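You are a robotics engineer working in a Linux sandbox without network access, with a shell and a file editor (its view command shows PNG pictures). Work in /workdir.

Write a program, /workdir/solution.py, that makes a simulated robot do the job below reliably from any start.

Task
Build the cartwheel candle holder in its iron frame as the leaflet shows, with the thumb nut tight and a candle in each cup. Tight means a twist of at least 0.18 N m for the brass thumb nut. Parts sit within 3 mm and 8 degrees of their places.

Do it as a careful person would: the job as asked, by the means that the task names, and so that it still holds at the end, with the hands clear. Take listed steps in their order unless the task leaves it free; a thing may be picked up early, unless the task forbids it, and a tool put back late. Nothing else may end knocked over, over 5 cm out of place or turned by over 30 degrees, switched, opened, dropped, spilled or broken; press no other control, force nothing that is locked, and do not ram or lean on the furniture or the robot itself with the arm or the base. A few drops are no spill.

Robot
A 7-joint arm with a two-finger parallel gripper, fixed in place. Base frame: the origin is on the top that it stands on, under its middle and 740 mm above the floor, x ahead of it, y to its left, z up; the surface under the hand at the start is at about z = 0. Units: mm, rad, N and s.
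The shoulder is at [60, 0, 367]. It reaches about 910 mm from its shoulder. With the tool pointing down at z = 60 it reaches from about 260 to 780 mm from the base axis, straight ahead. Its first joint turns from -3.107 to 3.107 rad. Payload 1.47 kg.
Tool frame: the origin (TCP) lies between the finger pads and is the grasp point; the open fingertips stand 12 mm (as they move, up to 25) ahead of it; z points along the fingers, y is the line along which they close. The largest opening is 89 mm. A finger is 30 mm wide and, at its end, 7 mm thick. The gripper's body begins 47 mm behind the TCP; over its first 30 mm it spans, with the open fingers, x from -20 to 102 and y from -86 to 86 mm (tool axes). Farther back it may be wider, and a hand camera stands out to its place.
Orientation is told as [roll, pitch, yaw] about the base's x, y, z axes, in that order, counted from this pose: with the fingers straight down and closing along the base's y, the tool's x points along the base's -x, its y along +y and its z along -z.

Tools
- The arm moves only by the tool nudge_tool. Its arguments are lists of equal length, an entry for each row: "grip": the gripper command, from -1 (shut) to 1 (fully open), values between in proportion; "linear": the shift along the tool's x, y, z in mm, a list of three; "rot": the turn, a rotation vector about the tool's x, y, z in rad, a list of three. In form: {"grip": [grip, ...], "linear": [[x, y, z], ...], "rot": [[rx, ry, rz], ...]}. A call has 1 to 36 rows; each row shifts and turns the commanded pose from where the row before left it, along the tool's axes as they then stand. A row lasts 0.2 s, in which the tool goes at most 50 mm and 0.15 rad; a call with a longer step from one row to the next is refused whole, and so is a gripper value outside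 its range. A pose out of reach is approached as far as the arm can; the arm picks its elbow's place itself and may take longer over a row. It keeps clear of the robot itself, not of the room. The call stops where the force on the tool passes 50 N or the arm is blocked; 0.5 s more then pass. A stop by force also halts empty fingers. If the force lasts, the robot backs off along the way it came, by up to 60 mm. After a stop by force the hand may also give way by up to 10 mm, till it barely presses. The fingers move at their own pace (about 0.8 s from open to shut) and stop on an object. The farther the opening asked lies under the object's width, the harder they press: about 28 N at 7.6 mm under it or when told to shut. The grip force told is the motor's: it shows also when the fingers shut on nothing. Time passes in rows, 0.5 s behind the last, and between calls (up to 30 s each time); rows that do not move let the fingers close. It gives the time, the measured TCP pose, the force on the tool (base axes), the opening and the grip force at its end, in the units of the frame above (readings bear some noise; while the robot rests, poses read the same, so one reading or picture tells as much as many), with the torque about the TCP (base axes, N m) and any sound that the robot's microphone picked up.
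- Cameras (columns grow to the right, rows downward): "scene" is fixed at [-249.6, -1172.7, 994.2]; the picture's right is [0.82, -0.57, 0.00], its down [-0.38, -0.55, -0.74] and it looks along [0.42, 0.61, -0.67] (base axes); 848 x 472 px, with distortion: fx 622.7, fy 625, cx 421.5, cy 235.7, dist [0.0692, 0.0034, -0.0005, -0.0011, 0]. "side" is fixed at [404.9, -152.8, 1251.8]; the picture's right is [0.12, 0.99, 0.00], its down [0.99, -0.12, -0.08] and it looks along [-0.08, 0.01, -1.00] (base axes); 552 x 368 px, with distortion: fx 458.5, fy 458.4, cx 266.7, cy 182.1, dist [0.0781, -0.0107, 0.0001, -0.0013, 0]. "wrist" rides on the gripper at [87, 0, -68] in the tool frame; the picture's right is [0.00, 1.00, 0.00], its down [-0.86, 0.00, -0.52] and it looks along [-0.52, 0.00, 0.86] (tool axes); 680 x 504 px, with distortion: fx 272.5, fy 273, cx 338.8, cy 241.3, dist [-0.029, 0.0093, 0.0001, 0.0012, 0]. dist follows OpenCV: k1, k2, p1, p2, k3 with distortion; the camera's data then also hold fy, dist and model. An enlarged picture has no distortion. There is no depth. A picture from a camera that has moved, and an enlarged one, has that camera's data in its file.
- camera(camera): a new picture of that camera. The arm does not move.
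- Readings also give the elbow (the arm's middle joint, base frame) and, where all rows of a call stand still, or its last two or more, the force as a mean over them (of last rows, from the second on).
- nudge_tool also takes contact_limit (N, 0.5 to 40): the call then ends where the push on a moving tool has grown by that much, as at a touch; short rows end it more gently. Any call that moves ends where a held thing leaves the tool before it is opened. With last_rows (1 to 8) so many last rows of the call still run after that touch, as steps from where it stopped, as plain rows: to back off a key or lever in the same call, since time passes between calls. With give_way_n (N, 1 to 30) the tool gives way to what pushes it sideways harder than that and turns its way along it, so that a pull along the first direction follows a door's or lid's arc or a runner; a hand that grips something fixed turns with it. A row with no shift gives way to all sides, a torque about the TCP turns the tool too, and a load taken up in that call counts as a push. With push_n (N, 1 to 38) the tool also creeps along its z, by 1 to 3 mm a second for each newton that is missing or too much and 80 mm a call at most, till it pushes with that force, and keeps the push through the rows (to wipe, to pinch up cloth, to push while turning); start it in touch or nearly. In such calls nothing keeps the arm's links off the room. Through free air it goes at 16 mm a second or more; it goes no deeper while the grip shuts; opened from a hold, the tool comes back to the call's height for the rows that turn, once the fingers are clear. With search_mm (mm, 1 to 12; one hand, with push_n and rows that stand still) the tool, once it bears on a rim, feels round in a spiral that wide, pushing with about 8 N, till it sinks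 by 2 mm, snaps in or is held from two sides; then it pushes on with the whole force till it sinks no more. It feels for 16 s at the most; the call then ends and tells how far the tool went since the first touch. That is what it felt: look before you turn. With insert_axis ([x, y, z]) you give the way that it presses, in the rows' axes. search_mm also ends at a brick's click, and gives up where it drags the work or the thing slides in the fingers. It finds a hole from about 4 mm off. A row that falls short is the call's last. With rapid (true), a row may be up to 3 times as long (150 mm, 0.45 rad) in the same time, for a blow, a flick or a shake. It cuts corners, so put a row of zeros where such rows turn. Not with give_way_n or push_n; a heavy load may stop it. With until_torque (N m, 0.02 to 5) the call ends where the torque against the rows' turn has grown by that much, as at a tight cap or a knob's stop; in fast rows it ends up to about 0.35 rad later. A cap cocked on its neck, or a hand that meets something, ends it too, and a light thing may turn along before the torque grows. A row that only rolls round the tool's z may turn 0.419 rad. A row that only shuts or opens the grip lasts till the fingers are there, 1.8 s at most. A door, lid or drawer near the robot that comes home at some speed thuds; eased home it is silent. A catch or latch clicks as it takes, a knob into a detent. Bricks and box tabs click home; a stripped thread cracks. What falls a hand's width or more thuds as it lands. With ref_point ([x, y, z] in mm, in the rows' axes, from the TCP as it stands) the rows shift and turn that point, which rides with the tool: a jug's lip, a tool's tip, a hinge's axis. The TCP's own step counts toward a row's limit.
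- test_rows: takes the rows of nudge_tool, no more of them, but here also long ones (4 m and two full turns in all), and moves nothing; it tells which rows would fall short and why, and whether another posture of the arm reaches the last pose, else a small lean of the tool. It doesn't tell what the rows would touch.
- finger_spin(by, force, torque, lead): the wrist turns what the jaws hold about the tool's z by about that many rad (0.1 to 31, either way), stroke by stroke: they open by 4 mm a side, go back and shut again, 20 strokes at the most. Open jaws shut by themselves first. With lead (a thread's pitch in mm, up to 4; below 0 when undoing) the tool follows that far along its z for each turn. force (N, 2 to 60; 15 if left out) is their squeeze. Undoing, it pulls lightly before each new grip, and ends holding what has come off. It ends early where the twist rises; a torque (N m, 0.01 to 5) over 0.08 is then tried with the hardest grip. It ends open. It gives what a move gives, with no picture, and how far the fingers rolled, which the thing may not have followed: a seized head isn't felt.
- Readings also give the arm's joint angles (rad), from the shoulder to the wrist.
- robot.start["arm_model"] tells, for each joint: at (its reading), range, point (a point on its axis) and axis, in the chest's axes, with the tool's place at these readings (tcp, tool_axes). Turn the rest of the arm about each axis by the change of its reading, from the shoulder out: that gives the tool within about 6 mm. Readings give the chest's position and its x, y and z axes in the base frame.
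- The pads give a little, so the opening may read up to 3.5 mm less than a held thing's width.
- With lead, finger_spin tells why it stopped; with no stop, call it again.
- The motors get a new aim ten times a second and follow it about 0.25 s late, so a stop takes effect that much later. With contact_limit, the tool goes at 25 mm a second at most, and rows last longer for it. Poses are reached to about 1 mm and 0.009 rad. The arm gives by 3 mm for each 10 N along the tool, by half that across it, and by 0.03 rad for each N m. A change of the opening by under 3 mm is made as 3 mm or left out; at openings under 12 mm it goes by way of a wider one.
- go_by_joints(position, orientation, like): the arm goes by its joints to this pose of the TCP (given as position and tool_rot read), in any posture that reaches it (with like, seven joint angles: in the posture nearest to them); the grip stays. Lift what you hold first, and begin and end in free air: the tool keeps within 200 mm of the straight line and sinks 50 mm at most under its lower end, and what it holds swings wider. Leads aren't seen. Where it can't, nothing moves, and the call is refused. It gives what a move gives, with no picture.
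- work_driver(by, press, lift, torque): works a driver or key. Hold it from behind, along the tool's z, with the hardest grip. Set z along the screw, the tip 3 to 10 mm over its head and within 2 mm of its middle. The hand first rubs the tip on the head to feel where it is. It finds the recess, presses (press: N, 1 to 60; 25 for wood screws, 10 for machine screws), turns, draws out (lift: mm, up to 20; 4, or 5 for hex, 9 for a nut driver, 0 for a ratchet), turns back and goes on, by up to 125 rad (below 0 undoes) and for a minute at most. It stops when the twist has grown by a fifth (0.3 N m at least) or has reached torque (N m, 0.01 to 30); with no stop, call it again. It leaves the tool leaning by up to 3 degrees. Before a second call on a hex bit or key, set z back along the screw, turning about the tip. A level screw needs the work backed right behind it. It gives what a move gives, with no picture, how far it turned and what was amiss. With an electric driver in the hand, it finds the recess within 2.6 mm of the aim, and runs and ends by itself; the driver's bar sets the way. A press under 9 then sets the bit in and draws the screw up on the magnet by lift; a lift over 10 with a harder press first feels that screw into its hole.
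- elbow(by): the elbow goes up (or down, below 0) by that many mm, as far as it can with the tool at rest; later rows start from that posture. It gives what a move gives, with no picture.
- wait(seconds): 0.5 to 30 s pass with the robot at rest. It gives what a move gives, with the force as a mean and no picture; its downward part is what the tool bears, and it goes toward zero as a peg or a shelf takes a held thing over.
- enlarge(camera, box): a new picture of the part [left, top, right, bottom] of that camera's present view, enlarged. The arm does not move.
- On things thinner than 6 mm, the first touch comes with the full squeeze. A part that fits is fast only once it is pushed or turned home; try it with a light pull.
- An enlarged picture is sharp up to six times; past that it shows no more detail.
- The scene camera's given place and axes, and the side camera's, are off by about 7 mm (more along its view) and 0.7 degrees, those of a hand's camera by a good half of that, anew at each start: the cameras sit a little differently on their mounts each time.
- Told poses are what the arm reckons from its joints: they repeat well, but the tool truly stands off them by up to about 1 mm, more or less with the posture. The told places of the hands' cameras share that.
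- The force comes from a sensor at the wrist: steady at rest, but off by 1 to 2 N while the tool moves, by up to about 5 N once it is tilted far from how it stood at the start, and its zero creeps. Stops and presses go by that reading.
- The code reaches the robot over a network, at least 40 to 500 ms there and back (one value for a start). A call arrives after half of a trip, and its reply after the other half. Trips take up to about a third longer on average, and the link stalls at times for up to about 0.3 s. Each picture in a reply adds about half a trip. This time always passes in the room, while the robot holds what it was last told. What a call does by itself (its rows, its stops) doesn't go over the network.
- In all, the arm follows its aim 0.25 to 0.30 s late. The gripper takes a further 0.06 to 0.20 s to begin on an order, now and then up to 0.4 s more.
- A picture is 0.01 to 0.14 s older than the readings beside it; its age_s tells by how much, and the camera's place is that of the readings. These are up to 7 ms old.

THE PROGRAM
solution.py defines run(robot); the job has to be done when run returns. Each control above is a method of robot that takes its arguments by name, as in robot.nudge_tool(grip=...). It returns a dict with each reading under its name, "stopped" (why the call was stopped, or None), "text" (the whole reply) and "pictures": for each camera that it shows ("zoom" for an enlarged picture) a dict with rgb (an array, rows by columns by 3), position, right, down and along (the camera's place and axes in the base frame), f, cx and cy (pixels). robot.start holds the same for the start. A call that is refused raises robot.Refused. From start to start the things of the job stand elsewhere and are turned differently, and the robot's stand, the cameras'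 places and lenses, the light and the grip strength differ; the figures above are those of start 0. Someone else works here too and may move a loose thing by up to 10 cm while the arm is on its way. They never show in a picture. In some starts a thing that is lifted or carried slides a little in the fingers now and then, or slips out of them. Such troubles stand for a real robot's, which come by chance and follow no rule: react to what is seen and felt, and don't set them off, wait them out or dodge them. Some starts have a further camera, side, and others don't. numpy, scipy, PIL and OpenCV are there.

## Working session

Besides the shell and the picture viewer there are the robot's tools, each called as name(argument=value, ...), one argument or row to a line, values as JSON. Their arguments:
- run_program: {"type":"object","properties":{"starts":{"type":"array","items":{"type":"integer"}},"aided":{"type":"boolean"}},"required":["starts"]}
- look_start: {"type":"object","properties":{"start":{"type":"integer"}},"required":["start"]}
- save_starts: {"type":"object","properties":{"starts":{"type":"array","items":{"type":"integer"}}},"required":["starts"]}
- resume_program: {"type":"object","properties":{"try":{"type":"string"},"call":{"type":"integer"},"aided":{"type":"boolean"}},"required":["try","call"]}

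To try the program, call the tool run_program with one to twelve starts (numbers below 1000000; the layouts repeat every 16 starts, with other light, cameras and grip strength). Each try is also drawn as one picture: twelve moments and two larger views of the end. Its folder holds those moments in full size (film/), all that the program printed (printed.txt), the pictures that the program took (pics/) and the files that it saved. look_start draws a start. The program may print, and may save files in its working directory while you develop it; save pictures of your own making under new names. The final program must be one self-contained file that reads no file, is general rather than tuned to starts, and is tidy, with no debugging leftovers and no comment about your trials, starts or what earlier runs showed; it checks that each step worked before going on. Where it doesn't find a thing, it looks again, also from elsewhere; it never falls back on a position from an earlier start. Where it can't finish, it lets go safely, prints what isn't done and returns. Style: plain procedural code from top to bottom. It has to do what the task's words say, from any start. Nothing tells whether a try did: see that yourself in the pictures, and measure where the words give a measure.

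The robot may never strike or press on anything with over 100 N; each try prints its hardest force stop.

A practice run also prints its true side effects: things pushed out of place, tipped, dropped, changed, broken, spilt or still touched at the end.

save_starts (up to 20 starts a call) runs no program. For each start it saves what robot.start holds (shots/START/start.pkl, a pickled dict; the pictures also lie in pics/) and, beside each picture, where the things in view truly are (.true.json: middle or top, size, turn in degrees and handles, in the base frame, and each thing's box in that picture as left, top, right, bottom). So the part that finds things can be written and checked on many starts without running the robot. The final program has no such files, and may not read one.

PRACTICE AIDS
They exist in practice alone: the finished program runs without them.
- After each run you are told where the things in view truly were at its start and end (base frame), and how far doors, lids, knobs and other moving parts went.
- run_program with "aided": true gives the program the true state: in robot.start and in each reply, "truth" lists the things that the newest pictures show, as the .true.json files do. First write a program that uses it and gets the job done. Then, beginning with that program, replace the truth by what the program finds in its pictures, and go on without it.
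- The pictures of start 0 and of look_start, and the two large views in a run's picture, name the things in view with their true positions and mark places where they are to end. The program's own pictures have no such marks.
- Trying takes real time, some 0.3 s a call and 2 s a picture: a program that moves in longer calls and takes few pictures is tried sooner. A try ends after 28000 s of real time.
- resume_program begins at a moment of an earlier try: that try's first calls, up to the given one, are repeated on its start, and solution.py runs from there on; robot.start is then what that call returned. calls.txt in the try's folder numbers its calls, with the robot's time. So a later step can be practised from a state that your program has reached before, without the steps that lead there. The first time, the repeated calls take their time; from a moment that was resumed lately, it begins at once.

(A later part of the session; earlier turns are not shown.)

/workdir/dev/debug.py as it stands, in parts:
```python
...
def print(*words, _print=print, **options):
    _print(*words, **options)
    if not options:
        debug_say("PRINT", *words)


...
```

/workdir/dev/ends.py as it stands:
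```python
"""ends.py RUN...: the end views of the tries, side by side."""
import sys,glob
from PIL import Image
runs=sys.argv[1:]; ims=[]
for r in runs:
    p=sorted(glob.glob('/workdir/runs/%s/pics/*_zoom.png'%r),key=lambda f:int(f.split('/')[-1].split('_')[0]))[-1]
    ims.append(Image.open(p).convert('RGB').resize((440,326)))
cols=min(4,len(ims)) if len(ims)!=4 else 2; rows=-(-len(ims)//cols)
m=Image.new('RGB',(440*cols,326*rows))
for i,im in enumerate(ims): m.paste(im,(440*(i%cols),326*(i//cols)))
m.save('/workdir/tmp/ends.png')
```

run_program(
  starts=[118,119,120,121,122,123],
  aided=false,
)

```text
start 118: the program ran to its end; ended at 1016 s after 495 calls; force stops 0; side effects: none; picture: runs/060_start118/film.png
truly, at the start (base frame, mm): iron wheel frame middle [293.0, 166.0, 32.0], turned 44.0 degrees; curved rim piece middle [132.0, 292.0, 13.0], turned 135.0 degrees; brass candle cup middle [776.0, -21.0, 18.0], turned 139.0 degrees; beeswax candle middle [541.0, 67.0, 56.0], turned -45.0 degrees; curved rim piece middle [84.0, 340.0, 13.0], turned 135.0 degrees; brass candle cup middle [608.0, 120.0, 18.0], turned 90.0 degrees; beeswax candle middle [598.0, 11.0, 56.0], turned -45.0 degrees; curved rim piece middle [36.0, 388.0, 13.0], turned 135.0 degrees; brass candle cup middle [675.0, -252.0, 18.0], turned -74.0 degrees; beeswax candle middle [654.0, -46.0, 56.0], turned -45.0 degrees; slotted wheel hub middle [-221.0, 424.0, 13.0], turned -174.0 degrees; wheel spoke middle [325.0, -214.0, 8.0], turned -90.0 degrees; wheel spoke middle [375.0, -54.0, 8.0], turned -145.0 degrees; wheel spoke middle [426.0, -141.0, 8.0], turned 52.0 degrees; wheel spoke middle [524.0, -101.0, 8.0], turned 134.0 degrees; wheel spoke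 middle [389.0, -340.0, 8.0], turned 168.0 degrees
truly, at the end (base frame, mm): iron wheel frame middle [307.0, 166.0, 32.0], turned 44.0 degrees; curved rim piece middle [211.0, 192.0, 26.0], turned 165.0 degrees; brass candle cup middle [339.0, 44.0, 45.0], turned 150.0 degrees; beeswax candle middle [184.0, 198.0, 94.0], turned -18.0 degrees; curved rim piece middle [332.0, 70.0, 26.0], turned -75.0 degrees; brass candle cup middle [185.0, 198.0, 45.0], turned -121.0 degrees; beeswax candle middle [398.0, 254.0, 94.0], turned -1.0 degrees; curved rim piece middle [378.0, 236.0, 26.0], turned 45.0 degrees; brass candle cup middle [398.0, 254.0, 45.0], turned -14.0 degrees; beeswax candle middle [339.0, 44.0, 94.0], turned -31.0 degrees; slotted wheel hub middle [308.0, 166.0, 26.0], turned 104.0 degrees; wheel spoke middle [289.0, 98.0, 32.0], turned 74.0 degrees; wheel spoke middle [240.0, 148.0, 32.0], turned -165.0 degrees; wheel spoke middle [258.0, 216.0, 32.0], turned 135.0 degrees; wheel spoke middle [375.0, 183.0, 32.0], turned -165.0 degrees; wheel spoke middle [326.0, 234.0, 32.0], turned -105.0 degrees
The nut took a twist of 0.32 N m.
The candle holder is built, with the nut tight and a candle in each cup.

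start 119: the program ran to its end; ended at 989 s after 490 calls; force stops 0; side effects: none; picture: runs/060_start119/film.png
truly, at the start (base frame, mm): iron wheel frame middle [329.0, -210.0, 32.0], turned 4.0 degrees; curved rim piece middle [300.0, 14.0, 13.0], turned 90.0 degrees; brass candle cup middle [316.0, -455.0, 17.0], turned 82.0 degrees; beeswax candle middle [430.0, -435.0, 56.0], turned -90.0 degrees; curved rim piece middle [325.0, 106.0, 13.0], turned 97.0 degrees; brass candle cup middle [504.0, -438.0, 18.0], turned 5.0 degrees; beeswax candle middle [430.0, -515.0, 56.0], turned -90.0 degrees; curved rim piece middle [537.0, 307.0, 13.0], turned -13.0 degrees; brass candle cup middle [457.0, -664.0, 18.0], turned 149.0 degrees; beeswax candle middle [430.0, -595.0, 56.0], turned -90.0 degrees; slotted wheel hub middle [216.0, 413.0, 13.0], turned -6.0 degrees; wheel spoke middle [129.0, -541.0, 8.0], turned 78.0 degrees; wheel spoke middle [81.0, -241.0, 8.0], turned 136.0 degrees; wheel spoke middle [235.0, -447.0, 8.0], turned 122.0 degrees; wheel spoke middle [221.0, -566.0, 8.0], turned 4.0 degrees; wheel spoke middle [166.0, -740.0, 8.0], turned 51.0 degrees
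truly, at the end (base frame, mm): iron wheel frame middle [328.0, -209.0, 32.0], turned 4.0 degrees; curved rim piece middle [272.0, -126.0, 26.0], turned 124.0 degrees; brass candle cup middle [257.0, -104.0, 45.0], turned 53.0 degrees; beeswax candle middle [257.0, -105.0, 94.0], turned 170.0 degrees; curved rim piece middle [428.0, -201.0, 26.0], turned 4.0 degrees; brass candle cup middle [455.0, -199.0, 45.0], turned 23.0 degrees; beeswax candle middle [455.0, -199.0, 94.0], turned -56.0 degrees; curved rim piece middle [284.0, -299.0, 26.0], turned -116.0 degrees; brass candle cup middle [272.0, -323.0, 45.0], turned 138.0 degrees; beeswax candle middle [273.0, -323.0, 94.0], turned -87.0 degrees; slotted wheel hub middle [328.0, -209.0, 26.0], turned -177.0 degrees; wheel spoke middle [323.0, -139.0, 32.0], turned 94.0 degrees; wheel spoke middle [269.0, -248.0, 32.0], turned -146.0 degrees; wheel spoke middle [332.0, -279.0, 32.0], turned 94.0 degrees; wheel spoke middle [265.0, -178.0, 32.0], turned -26.0 degrees; wheel spoke middle [392.0, -239.0, 32.0], turned 155.0 degrees
The nut took a twist of 0.25 N m.
The candle holder is built, with the nut tight and a candle in each cup.

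start 120: the program ran to its end; ended at 1095 s after 554 calls; force stops 1, the hardest at 88 N; side effects: none; picture: runs/060_start120/film.png
truly, at the start (base frame, mm): iron wheel frame middle [290.0, 148.0, 32.0], turned 45.0 degrees; curved rim piece middle [133.0, 282.0, 13.0], turned 136.0 degrees; brass candle cup middle [388.0, -26.0, 18.0], turned -12.0 degrees; beeswax candle middle [511.0, 80.0, 56.0], turned -43.0 degrees; curved rim piece middle [84.0, 340.0, 13.0], turned 135.0 degrees; brass candle cup middle [521.0, -26.0, 28.0], turned -43.0 degrees; beeswax candle middle [569.0, 25.0, 56.0], turned -43.0 degrees; curved rim piece middle [21.0, 416.0, 13.0], turned 132.0 degrees; brass candle cup middle [289.0, -116.0, 18.0], turned -41.0 degrees; beeswax candle middle [628.0, -30.0, 56.0], turned -43.0 degrees; slotted wheel hub middle [-5.0, 667.0, 13.0], turned 123.0 degrees; wheel spoke middle [550.0, -299.0, 8.0], turned -169.0 degrees; wheel spoke middle [402.0, -140.0, 8.0], turned 80.0 degrees; wheel spoke middle [621.0, -204.0, 8.0], turned -100.0 degrees; wheel spoke middle [645.0, 172.0, 8.0], turned -15.0 degrees; wheel spoke middle [378.0, -280.0, 8.0], turned -176.0 degrees
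truly, at the end (base frame, mm): iron wheel frame middle [309.0, 149.0, 32.0], turned 45.0 degrees; curved rim piece middle [213.0, 175.0, 26.0], turned 165.0 degrees; brass candle cup middle [398.0, 239.0, 45.0], turned -29.0 degrees; beeswax candle middle [188.0, 182.0, 94.0], turned 30.0 degrees; curved rim piece middle [379.0, 220.0, 26.0], turned 45.0 degrees; brass candle cup middle [344.0, 27.0, 45.0], turned -45.0 degrees; beeswax candle middle [399.0, 239.0, 94.0], turned -14.0 degrees; curved rim piece middle [336.0, 53.0, 26.0], turned -74.0 degrees; brass candle cup middle [188.0, 182.0, 45.0], turned 31.0 degrees; beeswax candle middle [344.0, 27.0, 94.0], turned -45.0 degrees; slotted wheel hub middle [309.0, 149.0, 26.0], turned 45.0 degrees; wheel spoke middle [259.0, 199.0, 32.0], turned -45.0 degrees; wheel spoke middle [242.0, 130.0, 32.0], turned -165.0 degrees; wheel spoke middle [360.0, 99.0, 32.0], turned -45.0 degrees; wheel spoke middle [327.0, 217.0, 32.0], turned 76.0 degrees; wheel spoke middle [292.0, 81.0, 32.0], turned -104.0 degrees
Trying again, because the arm was stopped on its way: stopped in row 12: the arm was blocked (arm near the robot's body); the commanded pose is now the measured one.
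The nut took a twist of 0.25 N m.
Trying again, because the arm was stopped on its way: stopped in row 7: the force on the tool passed its limit at 88 N (the readings are from after the stop); the commanded pose is now the measured one.
The candle holder is built, with the nut tight and a candle in each cup.

start 121: the program ran to its end; ended at 1073 s after 518 calls; force stops 0; side effects: none; picture: runs/060_start121/film.png
truly, at the start (base frame, mm): iron wheel frame middle [343.0, -233.0, 32.0], turned 1.0 degrees; curved rim piece middle [255.0, -6.0, 13.0], turned 89.0 degrees; brass candle cup middle [275.0, -618.0, 18.0], turned 142.0 degrees; beeswax candle middle [430.0, -435.0, 56.0], turned -90.0 degrees; curved rim piece middle [300.0, 82.0, 13.0], turned 90.0 degrees; brass candle cup middle [103.0, -552.0, 18.0], turned 177.0 degrees; beeswax candle middle [430.0, -515.0, 56.0], turned -90.0 degrees; curved rim piece middle [303.0, 161.0, 13.0], turned 92.0 degrees; brass candle cup middle [416.0, -743.0, 18.0], turned 58.0 degrees; beeswax candle middle [430.0, -595.0, 56.0], turned -90.0 degrees; slotted wheel hub middle [489.0, 282.0, 13.0], turned 98.0 degrees; wheel spoke middle [238.0, -404.0, 8.0], turned -1.0 degrees; wheel spoke middle [254.0, -469.0, 8.0], turned 0.0 degrees; wheel spoke middle [91.0, -346.0, 8.0], turned 129.0 degrees; wheel spoke middle [512.0, -521.0, 8.0], turned 78.0 degrees; wheel spoke middle [178.0, -714.0, 8.0], turned 149.0 degrees
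truly, at the end (base frame, mm): iron wheel frame middle [343.0, -232.0, 32.0], turned 1.0 degrees; curved rim piece middle [294.0, -319.0, 26.0], turned -119.0 degrees; brass candle cup middle [280.0, -124.0, 45.0], turned -172.0 degrees; beeswax candle middle [471.0, -231.0, 94.0], turned -75.0 degrees; curved rim piece middle [293.0, -146.0, 26.0], turned 120.0 degrees; brass candle cup middle [471.0, -230.0, 45.0], turned -122.0 degrees; beeswax candle middle [281.0, -124.0, 94.0], turned -60.0 degrees; curved rim piece middle [444.0, -230.0, 26.0], turned 1.0 degrees; brass candle cup middle [282.0, -343.0, 45.0], turned 59.0 degrees; beeswax candle middle [282.0, -343.0, 94.0], turned -89.0 degrees; slotted wheel hub middle [343.0, -233.0, 26.0], turned 0.0 degrees; wheel spoke middle [283.0, -268.0, 32.0], turned 31.0 degrees; wheel spoke middle [344.0, -303.0, 32.0], turned -89.0 degrees; wheel spoke middle [404.0, -197.0, 32.0], turned -148.0 degrees; wheel spoke middle [283.0, -198.0, 32.0], turned 150.0 degrees; wheel spoke middle [405.0, -267.0, 32.0], turned 152.0 degrees
Trying again, because the hub is no longer where it was.
The nut took a twist of 0.34 N m.
The candle holder is built, with the nut tight and a candle in each cup.

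start 122: the program ran to its end; ended at 1076 s after 520 calls; force stops 0; side effects: none; picture: runs/060_start122/film.png
truly, at the start (base frame, mm): iron wheel frame middle [283.0, 126.0, 32.0], turned 39.0 degrees; curved rim piece middle [132.0, 292.0, 13.0], turned 135.0 degrees; brass candle cup middle [738.0, 123.0, 18.0], turned 100.0 degrees; beeswax candle middle [541.0, 67.0, 56.0], turned -45.0 degrees; curved rim piece middle [84.0, 340.0, 13.0], turned 135.0 degrees; brass candle cup middle [794.0, -2.0, 18.0], turned 41.0 degrees; beeswax candle middle [598.0, 11.0, 56.0], turned -45.0 degrees; curved rim piece middle [36.0, 388.0, 13.0], turned 135.0 degrees; brass candle cup middle [605.0, -95.0, 28.0], turned -45.0 degrees; beeswax candle middle [654.0, -46.0, 56.0], turned -45.0 degrees; slotted wheel hub middle [-200.0, 408.0, 13.0], turned 92.0 degrees; wheel spoke middle [449.0, -110.0, 8.0], turned 35.0 degrees; wheel spoke middle [648.0, -231.0, 8.0], turned -89.0 degrees; wheel spoke middle [402.0, -40.0, 8.0], turned -127.0 degrees; wheel spoke middle [284.0, -181.0, 8.0], turned -40.0 degrees; wheel spoke middle [525.0, -155.0, 8.0], turned 169.0 degrees
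truly, at the end (base frame, mm): iron wheel frame middle [348.0, 144.0, 32.0], turned 38.0 degrees; curved rim piece middle [255.0, 182.0, 26.0], turned 158.0 degrees; brass candle cup middle [230.0, 192.0, 45.0], turned 133.0 degrees; beeswax candle middle [448.0, 223.0, 94.0], turned -22.0 degrees; curved rim piece middle [427.0, 206.0, 26.0], turned 38.0 degrees; brass candle cup middle [367.0, 18.0, 45.0], turned 37.0 degrees; beeswax candle middle [231.0, 192.0, 94.0], turned 8.0 degrees; curved rim piece middle [362.0, 45.0, 26.0], turned -82.0 degrees; brass candle cup middle [448.0, 222.0, 45.0], turned -52.0 degrees; beeswax candle middle [367.0, 18.0, 94.0], turned -38.0 degrees; slotted wheel hub middle [348.0, 144.0, 26.0], turned -21.0 degrees; wheel spoke middle [374.0, 210.0, 32.0], turned 68.0 degrees; wheel spoke middle [322.0, 78.0, 32.0], turned 69.0 degrees; wheel spoke middle [391.0, 88.0, 32.0], turned 128.0 degrees; wheel spoke middle [304.0, 199.0, 32.0], turned 128.0 degrees; wheel spoke middle [417.0, 154.0, 32.0], turned -172.0 degrees
Trying again, because the arm was stopped on its way: stopped in row 7: the held thing left the tool; the commanded pose is now the measured one.
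The nut took a twist of 0.27 N m.
The candle holder is built, with the nut tight and a candle in each cup.

start 123: the program ran to its end; ended at 1067 s after 531 calls; force stops 0; side effects: none; picture: runs/060_start123/film.png
truly, at the start (base frame, mm): iron wheel frame middle [338.0, -200.0, 32.0], turned 0.0 degrees; curved rim piece middle [275.0, 5.0, 13.0], turned 88.0 degrees; brass candle cup middle [365.0, -388.0, 17.0], turned 82.0 degrees; beeswax candle middle [430.0, -435.0, 56.0], turned -90.0 degrees; curved rim piece middle [300.0, 82.0, 13.0], turned 90.0 degrees; brass candle cup middle [351.0, -704.0, 18.0], turned -113.0 degrees; beeswax candle middle [430.0, -515.0, 56.0], turned -90.0 degrees; curved rim piece middle [316.0, 159.0, 13.0], turned 89.0 degrees; brass candle cup middle [597.0, -610.0, 18.0], turned 48.0 degrees; beeswax candle middle [430.0, -595.0, 56.0], turned -90.0 degrees; slotted wheel hub middle [76.0, 317.0, 13.0], turned 10.0 degrees; wheel spoke middle [258.0, -394.0, 8.0], turned 6.0 degrees; wheel spoke middle [48.0, -316.0, 8.0], turned -50.0 degrees; wheel spoke middle [173.0, -491.0, 8.0], turned 5.0 degrees; wheel spoke middle [26.0, -415.0, 8.0], turned 176.0 degrees; wheel spoke middle [207.0, -529.0, 8.0], turned 0.0 degrees
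truly, at the end (base frame, mm): iron wheel frame middle [337.0, -200.0, 32.0], turned 0.0 degrees; curved rim piece middle [289.0, -286.0, 26.0], turned -120.0 degrees; brass candle cup middle [275.0, -91.0, 45.0], turned 143.0 degrees; beeswax candle middle [275.0, -91.0, 94.0], turned -44.0 degrees; curved rim piece middle [288.0, -114.0, 26.0], turned 120.0 degrees; brass candle cup middle [465.0, -198.0, 45.0], turned -82.0 degrees; beeswax candle middle [465.0, -198.0, 94.0], turned -61.0 degrees; curved rim piece middle [437.0, -199.0, 26.0], turned 0.0 degrees; brass candle cup middle [276.0, -310.0, 45.0], turned 33.0 degrees; beeswax candle middle [276.0, -310.0, 94.0], turned -86.0 degrees; slotted wheel hub middle [337.0, -200.0, 26.0], turned 120.0 degrees; wheel spoke middle [277.0, -235.0, 32.0], turned 31.0 degrees; wheel spoke middle [398.0, -164.0, 32.0], turned 30.0 degrees; wheel spoke middle [399.0, -234.0, 32.0], turned -29.0 degrees; wheel spoke middle [338.0, -270.0, 32.0], turned -89.0 degrees; wheel spoke middle [338.0, -130.0, 32.0], turned -90.0 degrees
Trying again, because the hub is no longer where it was.
Trying again, because the arm was stopped on its way: stopped in row 34: the held thing left the tool; the commanded pose is now the measured one.
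The nut took a twist of 0.28 N m.
The candle holder is built, with the nut tight and a candle in each cup.
```

```bash
cd /workdir && md5sum solution.py && python3 dev/ends.py 060_start118 060_start119 060_start120 060_start121 060_start122 060_start123 && ls runs/060_start122/pics | head -40 && ls runs/060_start122/film runs/060_start120/film && sed -n 1,140p runs/060_start122/calls.txt | tr '\n' ';'
```

```text
5f5c57a99a78b23c5f6b6e53b74f18dc  solution.py
000_scene.json
000_scene.png
000_side.json
000_side.png
000_wrist.json
000_wrist.png
007_zoom.json
007_zoom.png
009_zoom.json
009_zoom.png
012_zoom.json
012_zoom.png
014_zoom.json
014_zoom.png
017_zoom.json
017_zoom.png
019_zoom.json
019_zoom.png
022_zoom.json
022_zoom.png
024_zoom.json
024_zoom.png
027_zoom.json
027_zoom.png
029_zoom.json
029_zoom.png
032_zoom.json
032_zoom.png
034_zoom.json
034_zoom.png
049_zoom.json
049_zoom.png
052_zoom.json
052_zoom.png
057_zoom.json
057_zoom.png
059_zoom.json
059_zoom.png
068_zoom.json
068_zoom.png
runs/060_start120/film:
00_0s.png
01_26s.png
02_111s.png
03_141s.png
04_186s.png
05_264s.png
06_329s.png
07_470s.png
08_586s.png
09_733s.png
10_1015s.png
11_1095s.png

runs/060_start122/film:
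00_0s.png
01_27s.png
02_102s.png
03_131s.png
04_191s.png
05_251s.png
06_356s.png
07_444s.png
08_613s.png
09_763s.png
10_999s.png
11_1076s.png
1 1.5 s nudge_tool;2 4.9 s go_by_joints;3 5.8 s nudge_tool;4 12.7 s nudge_tool;5 12.9 s enlarge;6 16.3 s nudge_tool;7 16.4 s enlarge;8 19.8 s nudge_tool;9 19.9 s enlarge;10 23.3 s nudge_tool;11 23.5 s enlarge;12 26.9 s nudge_tool;13 27.0 s enlarge;14 30.4 s nudge_tool;15 30.6 s enlarge;16 33.9 s nudge_tool;17 34.1 s enlarge;18 37.5 s nudge_tool;19 37.6 s enlarge;20 50.9 s nudge_tool;21 51.1 s enlarge;22 55.3 s nudge_tool;23 55.4 s enlarge;24 60.0 s nudge_tool;25 60.1 s enlarge;26 64.3 s nudge_tool;27 64.5 s enlarge;28 91.1 s nudge_tool;29 93.6 s nudge_tool;30 94.9 s nudge_tool;31 96.2 s nudge_tool;32 98.3 s nudge_tool;33 99.6 s nudge_tool;34 100.9 s nudge_tool;35 102.0 s nudge_tool;36 103.2 s nudge_tool;37 107.7 s nudge_tool;38 107.9 s enlarge;39 114.1 s nudge_tool;40 114.3 s enlarge;41 124.1 s nudge_tool;42 131.4 s nudge_tool;43 131.6 s enlarge;44 133.7 s nudge_tool;45 133.9 s enlarge;46 134.9 s nudge_tool;47 137.5 s nudge_tool;48 138.8 s nudge_tool;49 140.3 s nudge_tool;50 148.8 s nudge_tool;51 154.6 s nudge_tool;52 154.7 s enlarge;53 156.0 s nudge_tool;54 158.6 s nudge_tool;55 159.5 s nudge_tool;56 162.4 s nudge_tool;57 163.8 s nudge_tool;58 163.9 s enlarge;59 165.4 s nudge_tool;60 166.5 s nudge_tool;61 167.6 s nudge_tool;62 167.7 s enlarge;63 174.1 s nudge_tool;64 174.3 s enlarge;65 176.1 s nudge_tool;66 176.3 s enlarge;67 177.3 s nudge_tool;68 179.8 s nudge_tool;69 181.5 s nudge_tool;70 183.0 s nudge_tool;71 191.2 s nudge_tool;72 193.3 s nudge_tool;73 193.4 s enlarge;74 194.6 s nudge_tool;75 198.2 s nudge_tool;76 199.1 s nudge_tool;77 200.9 s nudge_tool;78 202.8 s nudge_tool;79 202.9 s enlarge;80 204.4 s nudge_tool;81 205.5 s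 nudge_tool;82 206.6 s nudge_tool;83 206.7 s enlarge;84 213.1 s nudge_tool;85 213.2 s enlarge;86 214.8 s nudge_tool;87 215.0 s enlarge;88 216.0 s nudge_tool;89 218.5 s nudge_tool;90 219.8 s nudge_tool;91 221.3 s nudge_tool;92 228.6 s nudge_tool;93 228.7 s enlarge;94 230.2 s nudge_tool;95 234.1 s nudge_tool;96 235.3 s nudge_tool;97 235.4 s enlarge;98 237.1 s nudge_tool;99 238.2 s nudge_tool;100 239.5 s nudge_tool;101 239.6 s enlarge;102 250.8 s nudge_tool;103 251.0 s enlarge;104 253.2 s nudge_tool;105 253.3 s enlarge;106 254.4 s nudge_tool;107 256.9 s nudge_tool;108 258.5 s nudge_tool;109 260.0 s nudge_tool;110 268.3 s nudge_tool;111 272.6 s nudge_tool;112 272.8 s enlarge;113 273.0 s enlarge;114 275.4 s nudge_tool;115 282.1 s nudge_tool;116 283.6 s nudge_tool;117 283.8 s enlarge;118 286.3 s nudge_tool;119 287.4 s nudge_tool;120 288.7 s nudge_tool;121 288.8 s enlarge;122 297.2 s nudge_tool;123 297.3 s enlarge;124 299.4 s nudge_tool;125 299.5 s enlarge;126 300.5 s nudge_tool;127 303.0 s nudge_tool;128 304.3 s nudge_tool;129 306.0 s nudge_tool;130 314.5 s nudge_tool;131 321.0 s nudge_tool;132 321.1 s enlarge;133 321.4 s enlarge;134 323.3 s nudge_tool;135 325.4 s nudge_tool;136 326.3 s nudge_tool;137 327.9 s nudge_tool;138 328.8 s nudge_tool;139 330.3 s nudge_tool;140 331.2 s nudge_tool;
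```

View /workdir/runs/060_start122/film.png

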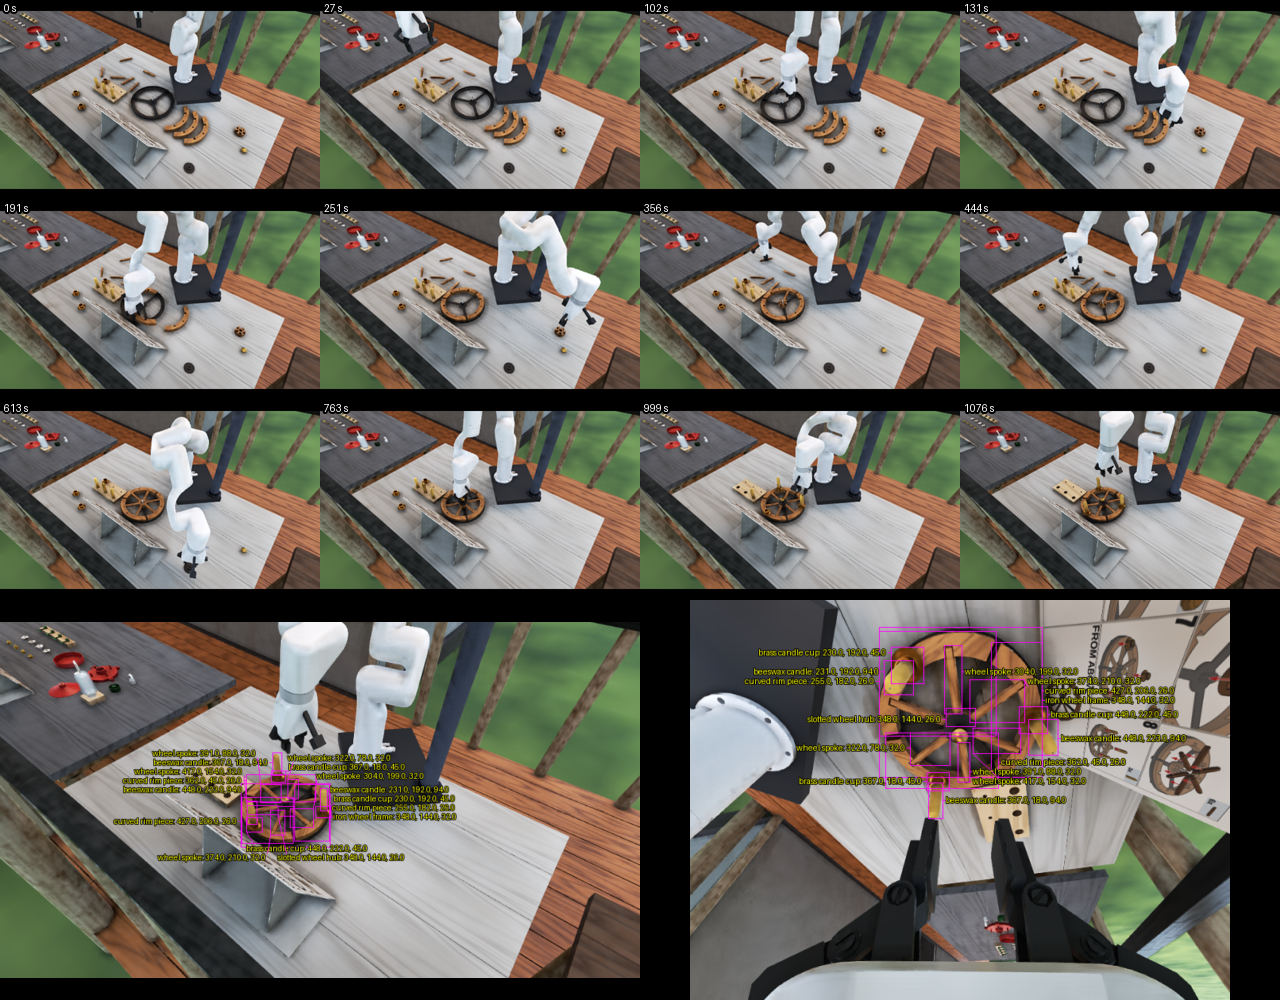

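View /workdir/runs/060_start120/film.png

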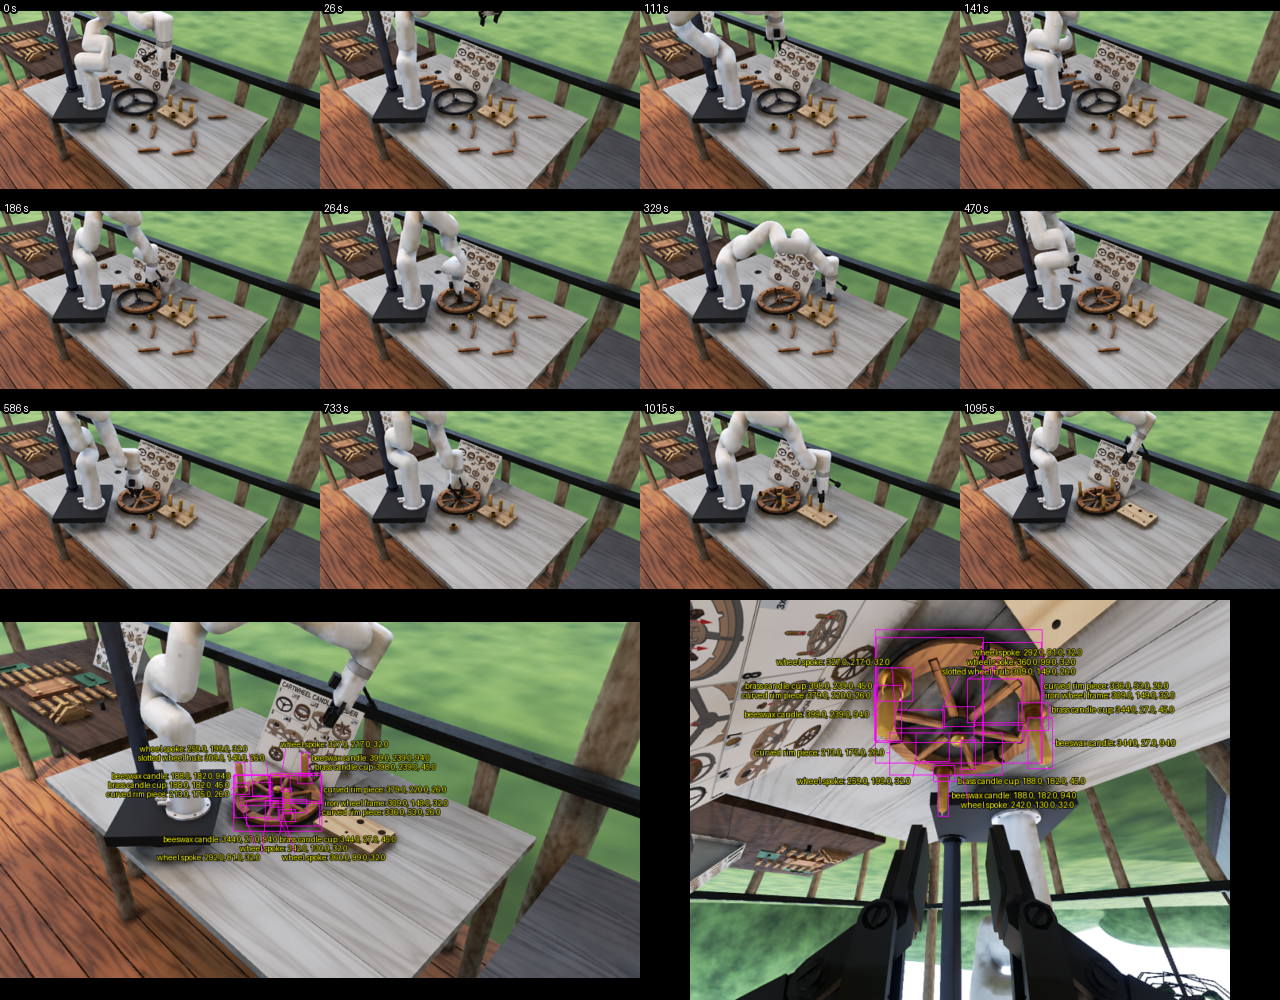

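```bash
cd /workdir && md5sum solution.py && python3 - <<'E'
from PIL import Image, ImageDraw
import glob
fs=sorted(glob.glob('runs/060_start122/film/*.png'))
im=Image.open(fs[0]); print(im.size)
W,H=im.size
box=(int(W*0.3),int(H*0.3),int(W*0.68),int(H*0.78))
w,h=440,int(440*(box[3]-box[1])/(box[2]-box[0]))
m=Image.new('RGB',(w*4,h*3))
for i,f in enumerate(fs):
    c=Image.open(f).convert('RGB').crop(box).resize((w,h),Image.LANCZOS)
    d=ImageDraw.Draw(c); d.text((4,4),f.split('/')[-1],fill=(255,255,0))
    for x in range(0,w,40): d.line([(x,0),(x,h)],fill=(0,255,255),width=1) if x in (120,280) else None
    m.paste(c,(w*(i%4),h*(i//4)))
m.save('tmp/f122.png')
E
sed -n 460,554p runs/060_start120/calls.txt | tr '\n' ';'; ls runs/060_start120/pics | tail -90 | grep png | tr '\n' ' '; cat runs/060_start120/printed.txt
```

```text
5f5c57a99a78b23c5f6b6e53b74f18dc  solution.py
(640, 400)
460 918.3 s nudge_tool;461 918.4 s enlarge;462 921.3 s nudge_tool;463 923.7 s nudge_tool;464 924.9 s nudge_tool;465 926.3 s nudge_tool;466 933.4 s nudge_tool;467 933.5 s enlarge;468 933.6 s enlarge;469 935.4 s nudge_tool;470 938.5 s nudge_tool;471 939.7 s nudge_tool;472 939.7 s enlarge;473 940.9 s nudge_tool;474 941.9 s nudge_tool;475 942.9 s nudge_tool;476 943.0 s enlarge;477 944.5 s nudge_tool;478 945.4 s nudge_tool;479 946.7 s nudge_tool;480 947.5 s nudge_tool;481 948.7 s nudge_tool;482 949.5 s nudge_tool;483 950.9 s nudge_tool;484 951.7 s nudge_tool;485 952.5 s nudge_tool;486 957.6 s nudge_tool;487 959.2 s nudge_tool;488 963.3 s nudge_tool;489 966.2 s go_by_joints;490 967.0 s nudge_tool;491 975.6 s nudge_tool;492 975.7 s enlarge;493 978.7 s nudge_tool;494 978.8 s enlarge;495 979.7 s nudge_tool;496 981.9 s nudge_tool;497 983.1 s nudge_tool;498 984.9 s nudge_tool;499 993.4 s nudge_tool;500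 993.5 s enlarge;501 993.7 s enlarge;502 995.9 s nudge_tool;503 999.6 s nudge_tool;504 1001.0 s nudge_tool;505 1001.0 s enlarge;506 1002.4 s nudge_tool;507 1003.4 s nudge_tool;508 1004.4 s nudge_tool;509 1004.5 s enlarge;510 1013.0 s nudge_tool;511 1013.0 s enlarge;512 1015.3 s nudge_tool;513 1015.4 s enlarge;514 1016.3 s nudge_tool;515 1018.5 s nudge_tool;516 1019.7 s nudge_tool;517 1021.5 s nudge_tool;518 1029.1 s nudge_tool;519 1029.2 s enlarge;520 1029.3 s enlarge;521 1031.0 s nudge_tool;522 1034.7 s nudge_tool;523 1036.3 s nudge_tool;524 1036.3 s enlarge;525 1037.5 s nudge_tool;526 1038.5 s nudge_tool;527 1039.6 s nudge_tool;528 1039.6 s enlarge;529 1051.1 s nudge_tool;530 1051.2 s enlarge;531 1055.0 s nudge_tool;532 1055.1 s enlarge;533 1056.0 s nudge_tool;534 1058.4 s nudge_tool;535 1059.8 s nudge_tool;536 1061.7 s nudge_tool;537 1070.3 s nudge_tool;538 1071.3 s nudge_tool;539 1071.4 s enlarge;540 1071.5 s enlarge;541 1073.3 s nudge_tool;542 1076.8 s nudge_tool;543 1078.1 s nudge_tool;544 1078.2 s enlarge;545 1079.6 s nudge_tool;546 1080.6 s nudge_tool;547 1081.6 s nudge_tool;548 1081.7 s enlarge;549 1086.4 s nudge_tool;550 1086.4 s enlarge;551 1090.6 s nudge_tool;552 1090.7 s enlarge;553 1094.8 s nudge_tool;554 1094.8 s enlarge;370_zoom.png 373_zoom.png 375_zoom.png 382_zoom.png 383_zoom.png 457_zoom.png 459_zoom.png 461_zoom.png 467_zoom.png 468_zoom.png 472_zoom.png 477_zoom.png 479_zoom.png 481_zoom.png 487_zoom.png 488_zoom.png 498_zoom.png 502_zoom.png 505_zoom.png 507_zoom.png 513_zoom.png 514_zoom.png 518_zoom.png 522_zoom.png 539_zoom.png 541_zoom.png 547_zoom.png 548_zoom.png 552_zoom.png 556_zoom.png 558_zoom.png 561_zoom.png 567_zoom.png 568_zoom.png 572_zoom.png 576_zoom.png 578_zoom.png 580_zoom.png 588_zoom.png 589_zoom.png 593_zoom.png 597_zoom.png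 599_zoom.png 601_zoom.png 603_zoom.png Trying again, because the arm was stopped on its way: stopped in row 12: the arm was blocked (arm near the robot's body); the commanded pose is now the measured one.
The nut took a twist of 0.25 N m.
Trying again, because the arm was stopped on its way: stopped in row 7: the force on the tool passed its limit at 88 N (the readings are from after the stop); the commanded pose is now the measured one.
The candle holder is built, with the nut tight and a candle in each cup.
```

```bash
cd /workdir && sed -n 1,250p dev/src/e_plan.py
```

```text
# ---------------------------------------------------------------- planning free ways

def map_obstacles(ignored=None):
    """Collects points on everything that the arm has to avoid."""
    clouds = [apply(thing.pose, thing.shape.cloud) for thing in S.things if thing is not ignored]
    S.cloud = np.vstack(clouds)
    S.tree = cKDTree(S.cloud)
    tall = [points[points[:, 2] > 60][::3] for points in clouds]
    S.mast, S.tall = tall[0][radius_of(tall[0]) > 70], np.vstack([tall[0][:0], *tall[1:]])


def lowest(T, gap):
    """The height of the hand's lowest corner."""
    boxes = hand_boxes(gap) + np.repeat([[0] * 6, [-3, 3] * 3], [4, 12], 0)
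    return T[2, 3] + np.minimum(boxes[:, ::2] @ np.diag(T[2, :3]), boxes[:, 1::2] @ np.diag(T[2, :3])).sum(1).min()


def room(T, gap, load=None):
    """How far (mm, up to 30) the hand and its load, given as points, stay from the table and the obstacles."""
    boxes = hand_boxes(gap)
    middles, halves = (boxes[:, 1::2] + boxes[:, ::2]) / 2, (boxes[:, 1::2] - boxes[:, ::2]) / 2
    halves[4:] += 3
    points = apply(inverse(T), S.cloud)
    points = points[(np.abs(points - [25, 0, -135]) < [115, 115, 190]).all(1)]
    points = np.ascontiguousarray(points.T, np.float32)
    free = min((np.abs(points - middle[:, None]) - half[:, None]).max(0).min(initial=30)
               for middle, half in zip(middles, halves))
    free = min(free, lowest(T, gap))
    if load is not None:
        load = apply(T, load)
        free = min(free, S.tree.query(load, distance_upper_bound=33)[0].min() - 2.5, load[:, 2].min())
    return free


def arm_room(q, points):
    T, joints, _ = forward(q)
    spine = np.vstack([np.linspace(a, b, 7) for a, b in zip(joints[[1, 3, 5]], [*joints[[3, 5]], apply(T, -230 * Z)])])
    return distance.cdist(spine, points).min(initial=1e3) - 70


def clear_posture(T):
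    """A posture for the tool pose in which the arm is clear of everything, or None."""
    for swing in (0, 0.7, -0.7, 1.4, -1.4):
        q = posture(T, swing=swing)
        if q is not None and min(arm_room(q, S.mast), arm_room(q, S.tall)) > 0:
            return q
        if q is None and radius_of(T[:, 3]) > 450:
            return None
    return None


def way_up(T, q, height, gap, load):
    """The corners of a way from T up to the height, if need be after a step aside; None if there is none."""
    for side in [(0, 0), *arc(35, n=8), *arc(80, n=8)] if height > T[2, 3] else []:
        corner = shift(*side) @ T
        top = shift(z=height - T[2, 3]) @ corner
        if room(top, gap, load) > 12 and posture(top, q) is not None:
            if all(room(P, gap, load) > 0.5 for P in between(T, corner, 15, 1) + between(corner, top, 20, 1)):
                return [corner, top]
    return None if height > T[2, 3] else [T]


def to_polar(T):
    """A pose as its azimuth round the shoulder, its radius, its height, its lean (two values) and its turn."""
    azimuth = azimuth_of(T[:, 3])
    local = turn(-azimuth * Z) @ T
    lean = np.cross(local[:3, 2], Z)
    lean = unit(lean) * np.arccos(np.clip(-local[2, 2], -1, 1))
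    return np.array([azimuth, radius_of(T[:, 3]), T[2, 3], *lean[:2], heading(turn(-lean) @ local)])


def from_polar(polar):
    azimuth, radius, z, *lean, spin = polar
    return flat(*S.shoulder[:2], z, azimuth) @ shift(radius) @ turn([*lean, 0]) @ turn((spin + PI) * Z) @ DOWN


def high_pose(azimuth, spin=0.0):
    return from_polar([azimuth, 450, 500, 0, 0, spin])


def sweep(first, last):
    """Poses from one polar pose to another, close enough for a row each."""
    steps = norm((last - first) / [36 / max(first[1], last[1]), 36, 36, 0.13, 0.13, 0.13])
    return [from_polar(polar) for polar in np.linspace(first, last, 2 + int(steps))[1:]]


def is_free(poses, q, gap, load, margin):
    """Whether the arm, from the posture q, can follow the poses with this much room. It avoids its mast itself."""
    if any(room(T, gap, load) < margin for T in poses[::-1]):
        return False
    for T in poses:
        q = posture(T, q)
        if q is None or arm_room(q, S.tall) < -5:
            return False
    return True


def route(goal, q, gap, load):
    """The lowest free way from the present pose to the goal with the posture q, as poses; None if there is none."""
    direct = between(S.aim, goal, 15, 0.14)
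    margin = min(8, room(S.aim, gap, load) - 1, room(goal, gap, load) - 1)
    if len(direct) < 9 and is_free(direct, S.joints, gap, load, margin):
        return [goal]
    for height in (0, 85, 100, 120, 145, 190, 250, 320, 400):
        out = way_up(S.aim, S.joints, height, gap, load)
        back = out and way_up(goal, q, height, gap, load)
        if not back:
            continue
        first, last = to_polar(out[-1]), to_polar(back[-1])
        last[5] += 2 * PI * np.rint((first[5] - last[5] + S.joints[6] - q[6]) / (2 * PI))
        for mix in [(0.5, 0.5, 0.5), *product((0, 1), repeat=3)][:-1]:
            for least in (0, 330):
                via = first + (last - first) * np.repeat(mix, [1, 4, 1])
                via[1] = max(via[1], least)
                poses = sweep(first, via) + sweep(via, last)
                if is_free(poses, S.joints, gap, load, 12):
                    return out + out[-1:] + poses + back[::-1] + [goal]
    return None


def load_points():
    """Points on the held part, in the tool frame; None if the hand is empty."""
    return S.load and apply(S.held, S.load.shape.cloud[::1 + len(S.load.shape.cloud) // 700])


def way_to(goal):
    map_obstacles(S.load)
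    q = clear_posture(goal)
    return q is not None and route(goal, q, max(S.gap, S.opening), load_points())


def travel(goal):
    """Brings the tool to the goal, round whatever is in the way."""
    way = way_to(goal)
    if not way:
        raise Trouble("there is no free way")
    step = 20 if S.load else 40
    stopped = follow([P for A, B in zip([S.aim] + way, way) for P in between(A, B, step, 0.14)] + [goal])
    debug_travel(goal, clear_posture(goal), way, stopped)  #dbg
    if stopped:
        raise Trouble(f"the arm was stopped on its way: {stopped}")
    if not arrived(goal, 3):
        move(goal)
    confirm(goal, 4.5)


def confirm(goal, slack):
    """Checks that the hand is at the goal. The robot stops short where it deems itself too near its own body."""
    if not arrived(goal, slack):
        S.aim = S.tool
        S.refused.append(goal)
        raise Trouble("the arm did not get where it should")


def gets_to(goal):
    try:
        travel(goal)
    except Trouble:
        return False
    return True


def rise(most):
    """Takes the hand straight up, by as much of this as there is room for."""
    map_obstacles(S.load)
    poses = [shift(z=up) @ S.aim for up in np.linspace(0, max(0, most), 2 + int(max(0, most) / 10))]
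    rooms = np.minimum([room(T, S.gap, load_points()) for T in poses], 10)
    blocked = np.flatnonzero(np.diff(rooms) < -3)
    move(poses[blocked[0] if len(blocked) else -1], 10 if most < 60 else 30)


def is_twisted():
    return abs(S.joints[2]) > 1.25 or abs(S.joints[4]) > 1.8


def unwind():
    """Lifts the hand well above everything and gives the arm its usual posture."""
    azimuth = np.clip(azimuth_of(S.aim[:, 3]), -1, 1)
    if not any(gets_to(high_pose(azimuth, spin)) for spin in (0, 1.5, -1.5, PI)):
        rise(480 - S.aim[2, 3])
    if S.tool[2, 3] > 330:
        straighten(azimuth)


# ---------------------------------------------------------------- choosing grips and seats

# For each kind of part: its width between the fingers, how low on it they may reach and how far they may lean,
# how deep it sits in its seat, the tilts at which it may be put down, and the belts (height, width) by which it
# can be turned over.
PARTS = dict(rim=Record(width=29, low=14.5, lean=0.7, depth=22, tilts=[0], belts=[]),
             hub=Record(width=56, low=8, lean=1.2, depth=51, tilts=[0, PI / 2], belts=[(13, 56)]),
             spoke=Record(width=15, low=-5.5, lean=0.6, depth=15, tilts=[0], belts=[]),
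             washer=Record(width=22, low=4.5, lean=0.5, depth=25, tilts=[0, 1.2, 1.4], belts=[(1.5, 56)]),
             nut=Record(width=28, low=3.5, lean=0.8, depth=12, tilts=[0, 0.87, PI / 2], belts=[(12, 28)]),
             cup=Record(width=28, low=18, lean=1.2, depth=12, tilts=[0, 0.68, 2], belts=[(15.6, 48), (5, 8)]),
             candle=Record(width=22, low=52, lean=1.2, depth=20, tilts=[0, PI / 2], belts=[(50, 22)]))
RIM_HOLDS = 0, -0.14, 0.14, -0.28, 0.28, -PI / 6, PI / 6       # angles at which no finger's edge falls into a notch
TIGHT = 0.18                                # N m that the nut has to take
HOVER = 7                                   # mm between a part and its seat before it goes in


def make_seats():
    """The seats, each with its pose on the thing that bears it and its height over the table."""
    def seats(kind, supports, *poses):
        return [Record(kind=kind, support=support, offset=pose, height=support.height + pose[2, 3], part=None)
                for support in supports for pose in poses]
    frame = [Record(part=things_of("frame")[0], height=0)]
    rims = seats("rim", frame, *[turn(k * 2 * PI / 3 * Z) @ shift(0.4, 0, 13) for k in range(3)])
    cups = seats("cup", rims, shift(126, 0, 14))
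    S.seats = (rims + seats("hub", frame, flat(0, 0, 13, PI / 6))
               + seats("spoke", rims, *[turn(angle * Z) @ shift(70, 0, 19) for angle in (-PI / 6, PI / 6)])
               + seats("washer", frame, shift(z=39)) + seats("nut", frame, shift(z=52))
               + cups + seats("candle", cups, shift(z=16)))


def seat_pose(seat):
    return seat.support.part.pose @ seat.offset


def ranked(options, price):
    """Yields the options by their cost, with their price added; a price of None rules an option out."""
    queue = sorted((option.cost + S.whim * S.dice.random(), n, False) for n, option in enumerate(options))
    while queue:
        cost, n, priced = heapq.heappop(queue)
        extra = None if priced else price(options[n])
        if priced:
            options[n].cost = cost
            yield options[n]
        elif extra is not None:
            heapq.heappush(queue, (cost + extra, n, True))


def refusals(T, way):
    """How much the way out of the tool pose T resembles poses that the arm has refused to go to."""
    line = T[:3, 3] + np.outer(np.linspace(0, 2.4, 12), way)
    return sum(ramp(norm(line - P[:3, 3]).min(), 22, 8) * ramp(norm((P - T)[:3, 2]), 0.6, 0.2) for P in S.refused)


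def effort(T, width, play, way):
    """What it costs to grip or let go at the tool pose T, with this play and this way out; None if it fails."""
    above = shift(*way) @ T
    if out_of_reach(T) or room(T, width + play) < 0.5 or room(T, width) < 0.5 or room(above, width + play) < 0.5:
        return None
    low = clear_posture(T)
    q = None if low is None else clear_posture(above)
    if q is None or np.abs(q - low).max() > 0.8:
        return None
    elbow = 0.7 * abs(q[2]) + 1.5 * ramp(low[3], 1.0, 0.68) + 0.3 * ramp(q[3], 2.9, 3.1)
    shoulder, wrist = 8 * ramp(stretch(above), 215, 185), 0.1 * abs(q[6]) + ramp(abs(q[6]), 2.3, 2.95)
    cramped = 2 * ramp(room(shift(*4 * unit(way)) @ T, width + play), 5, 0)
```

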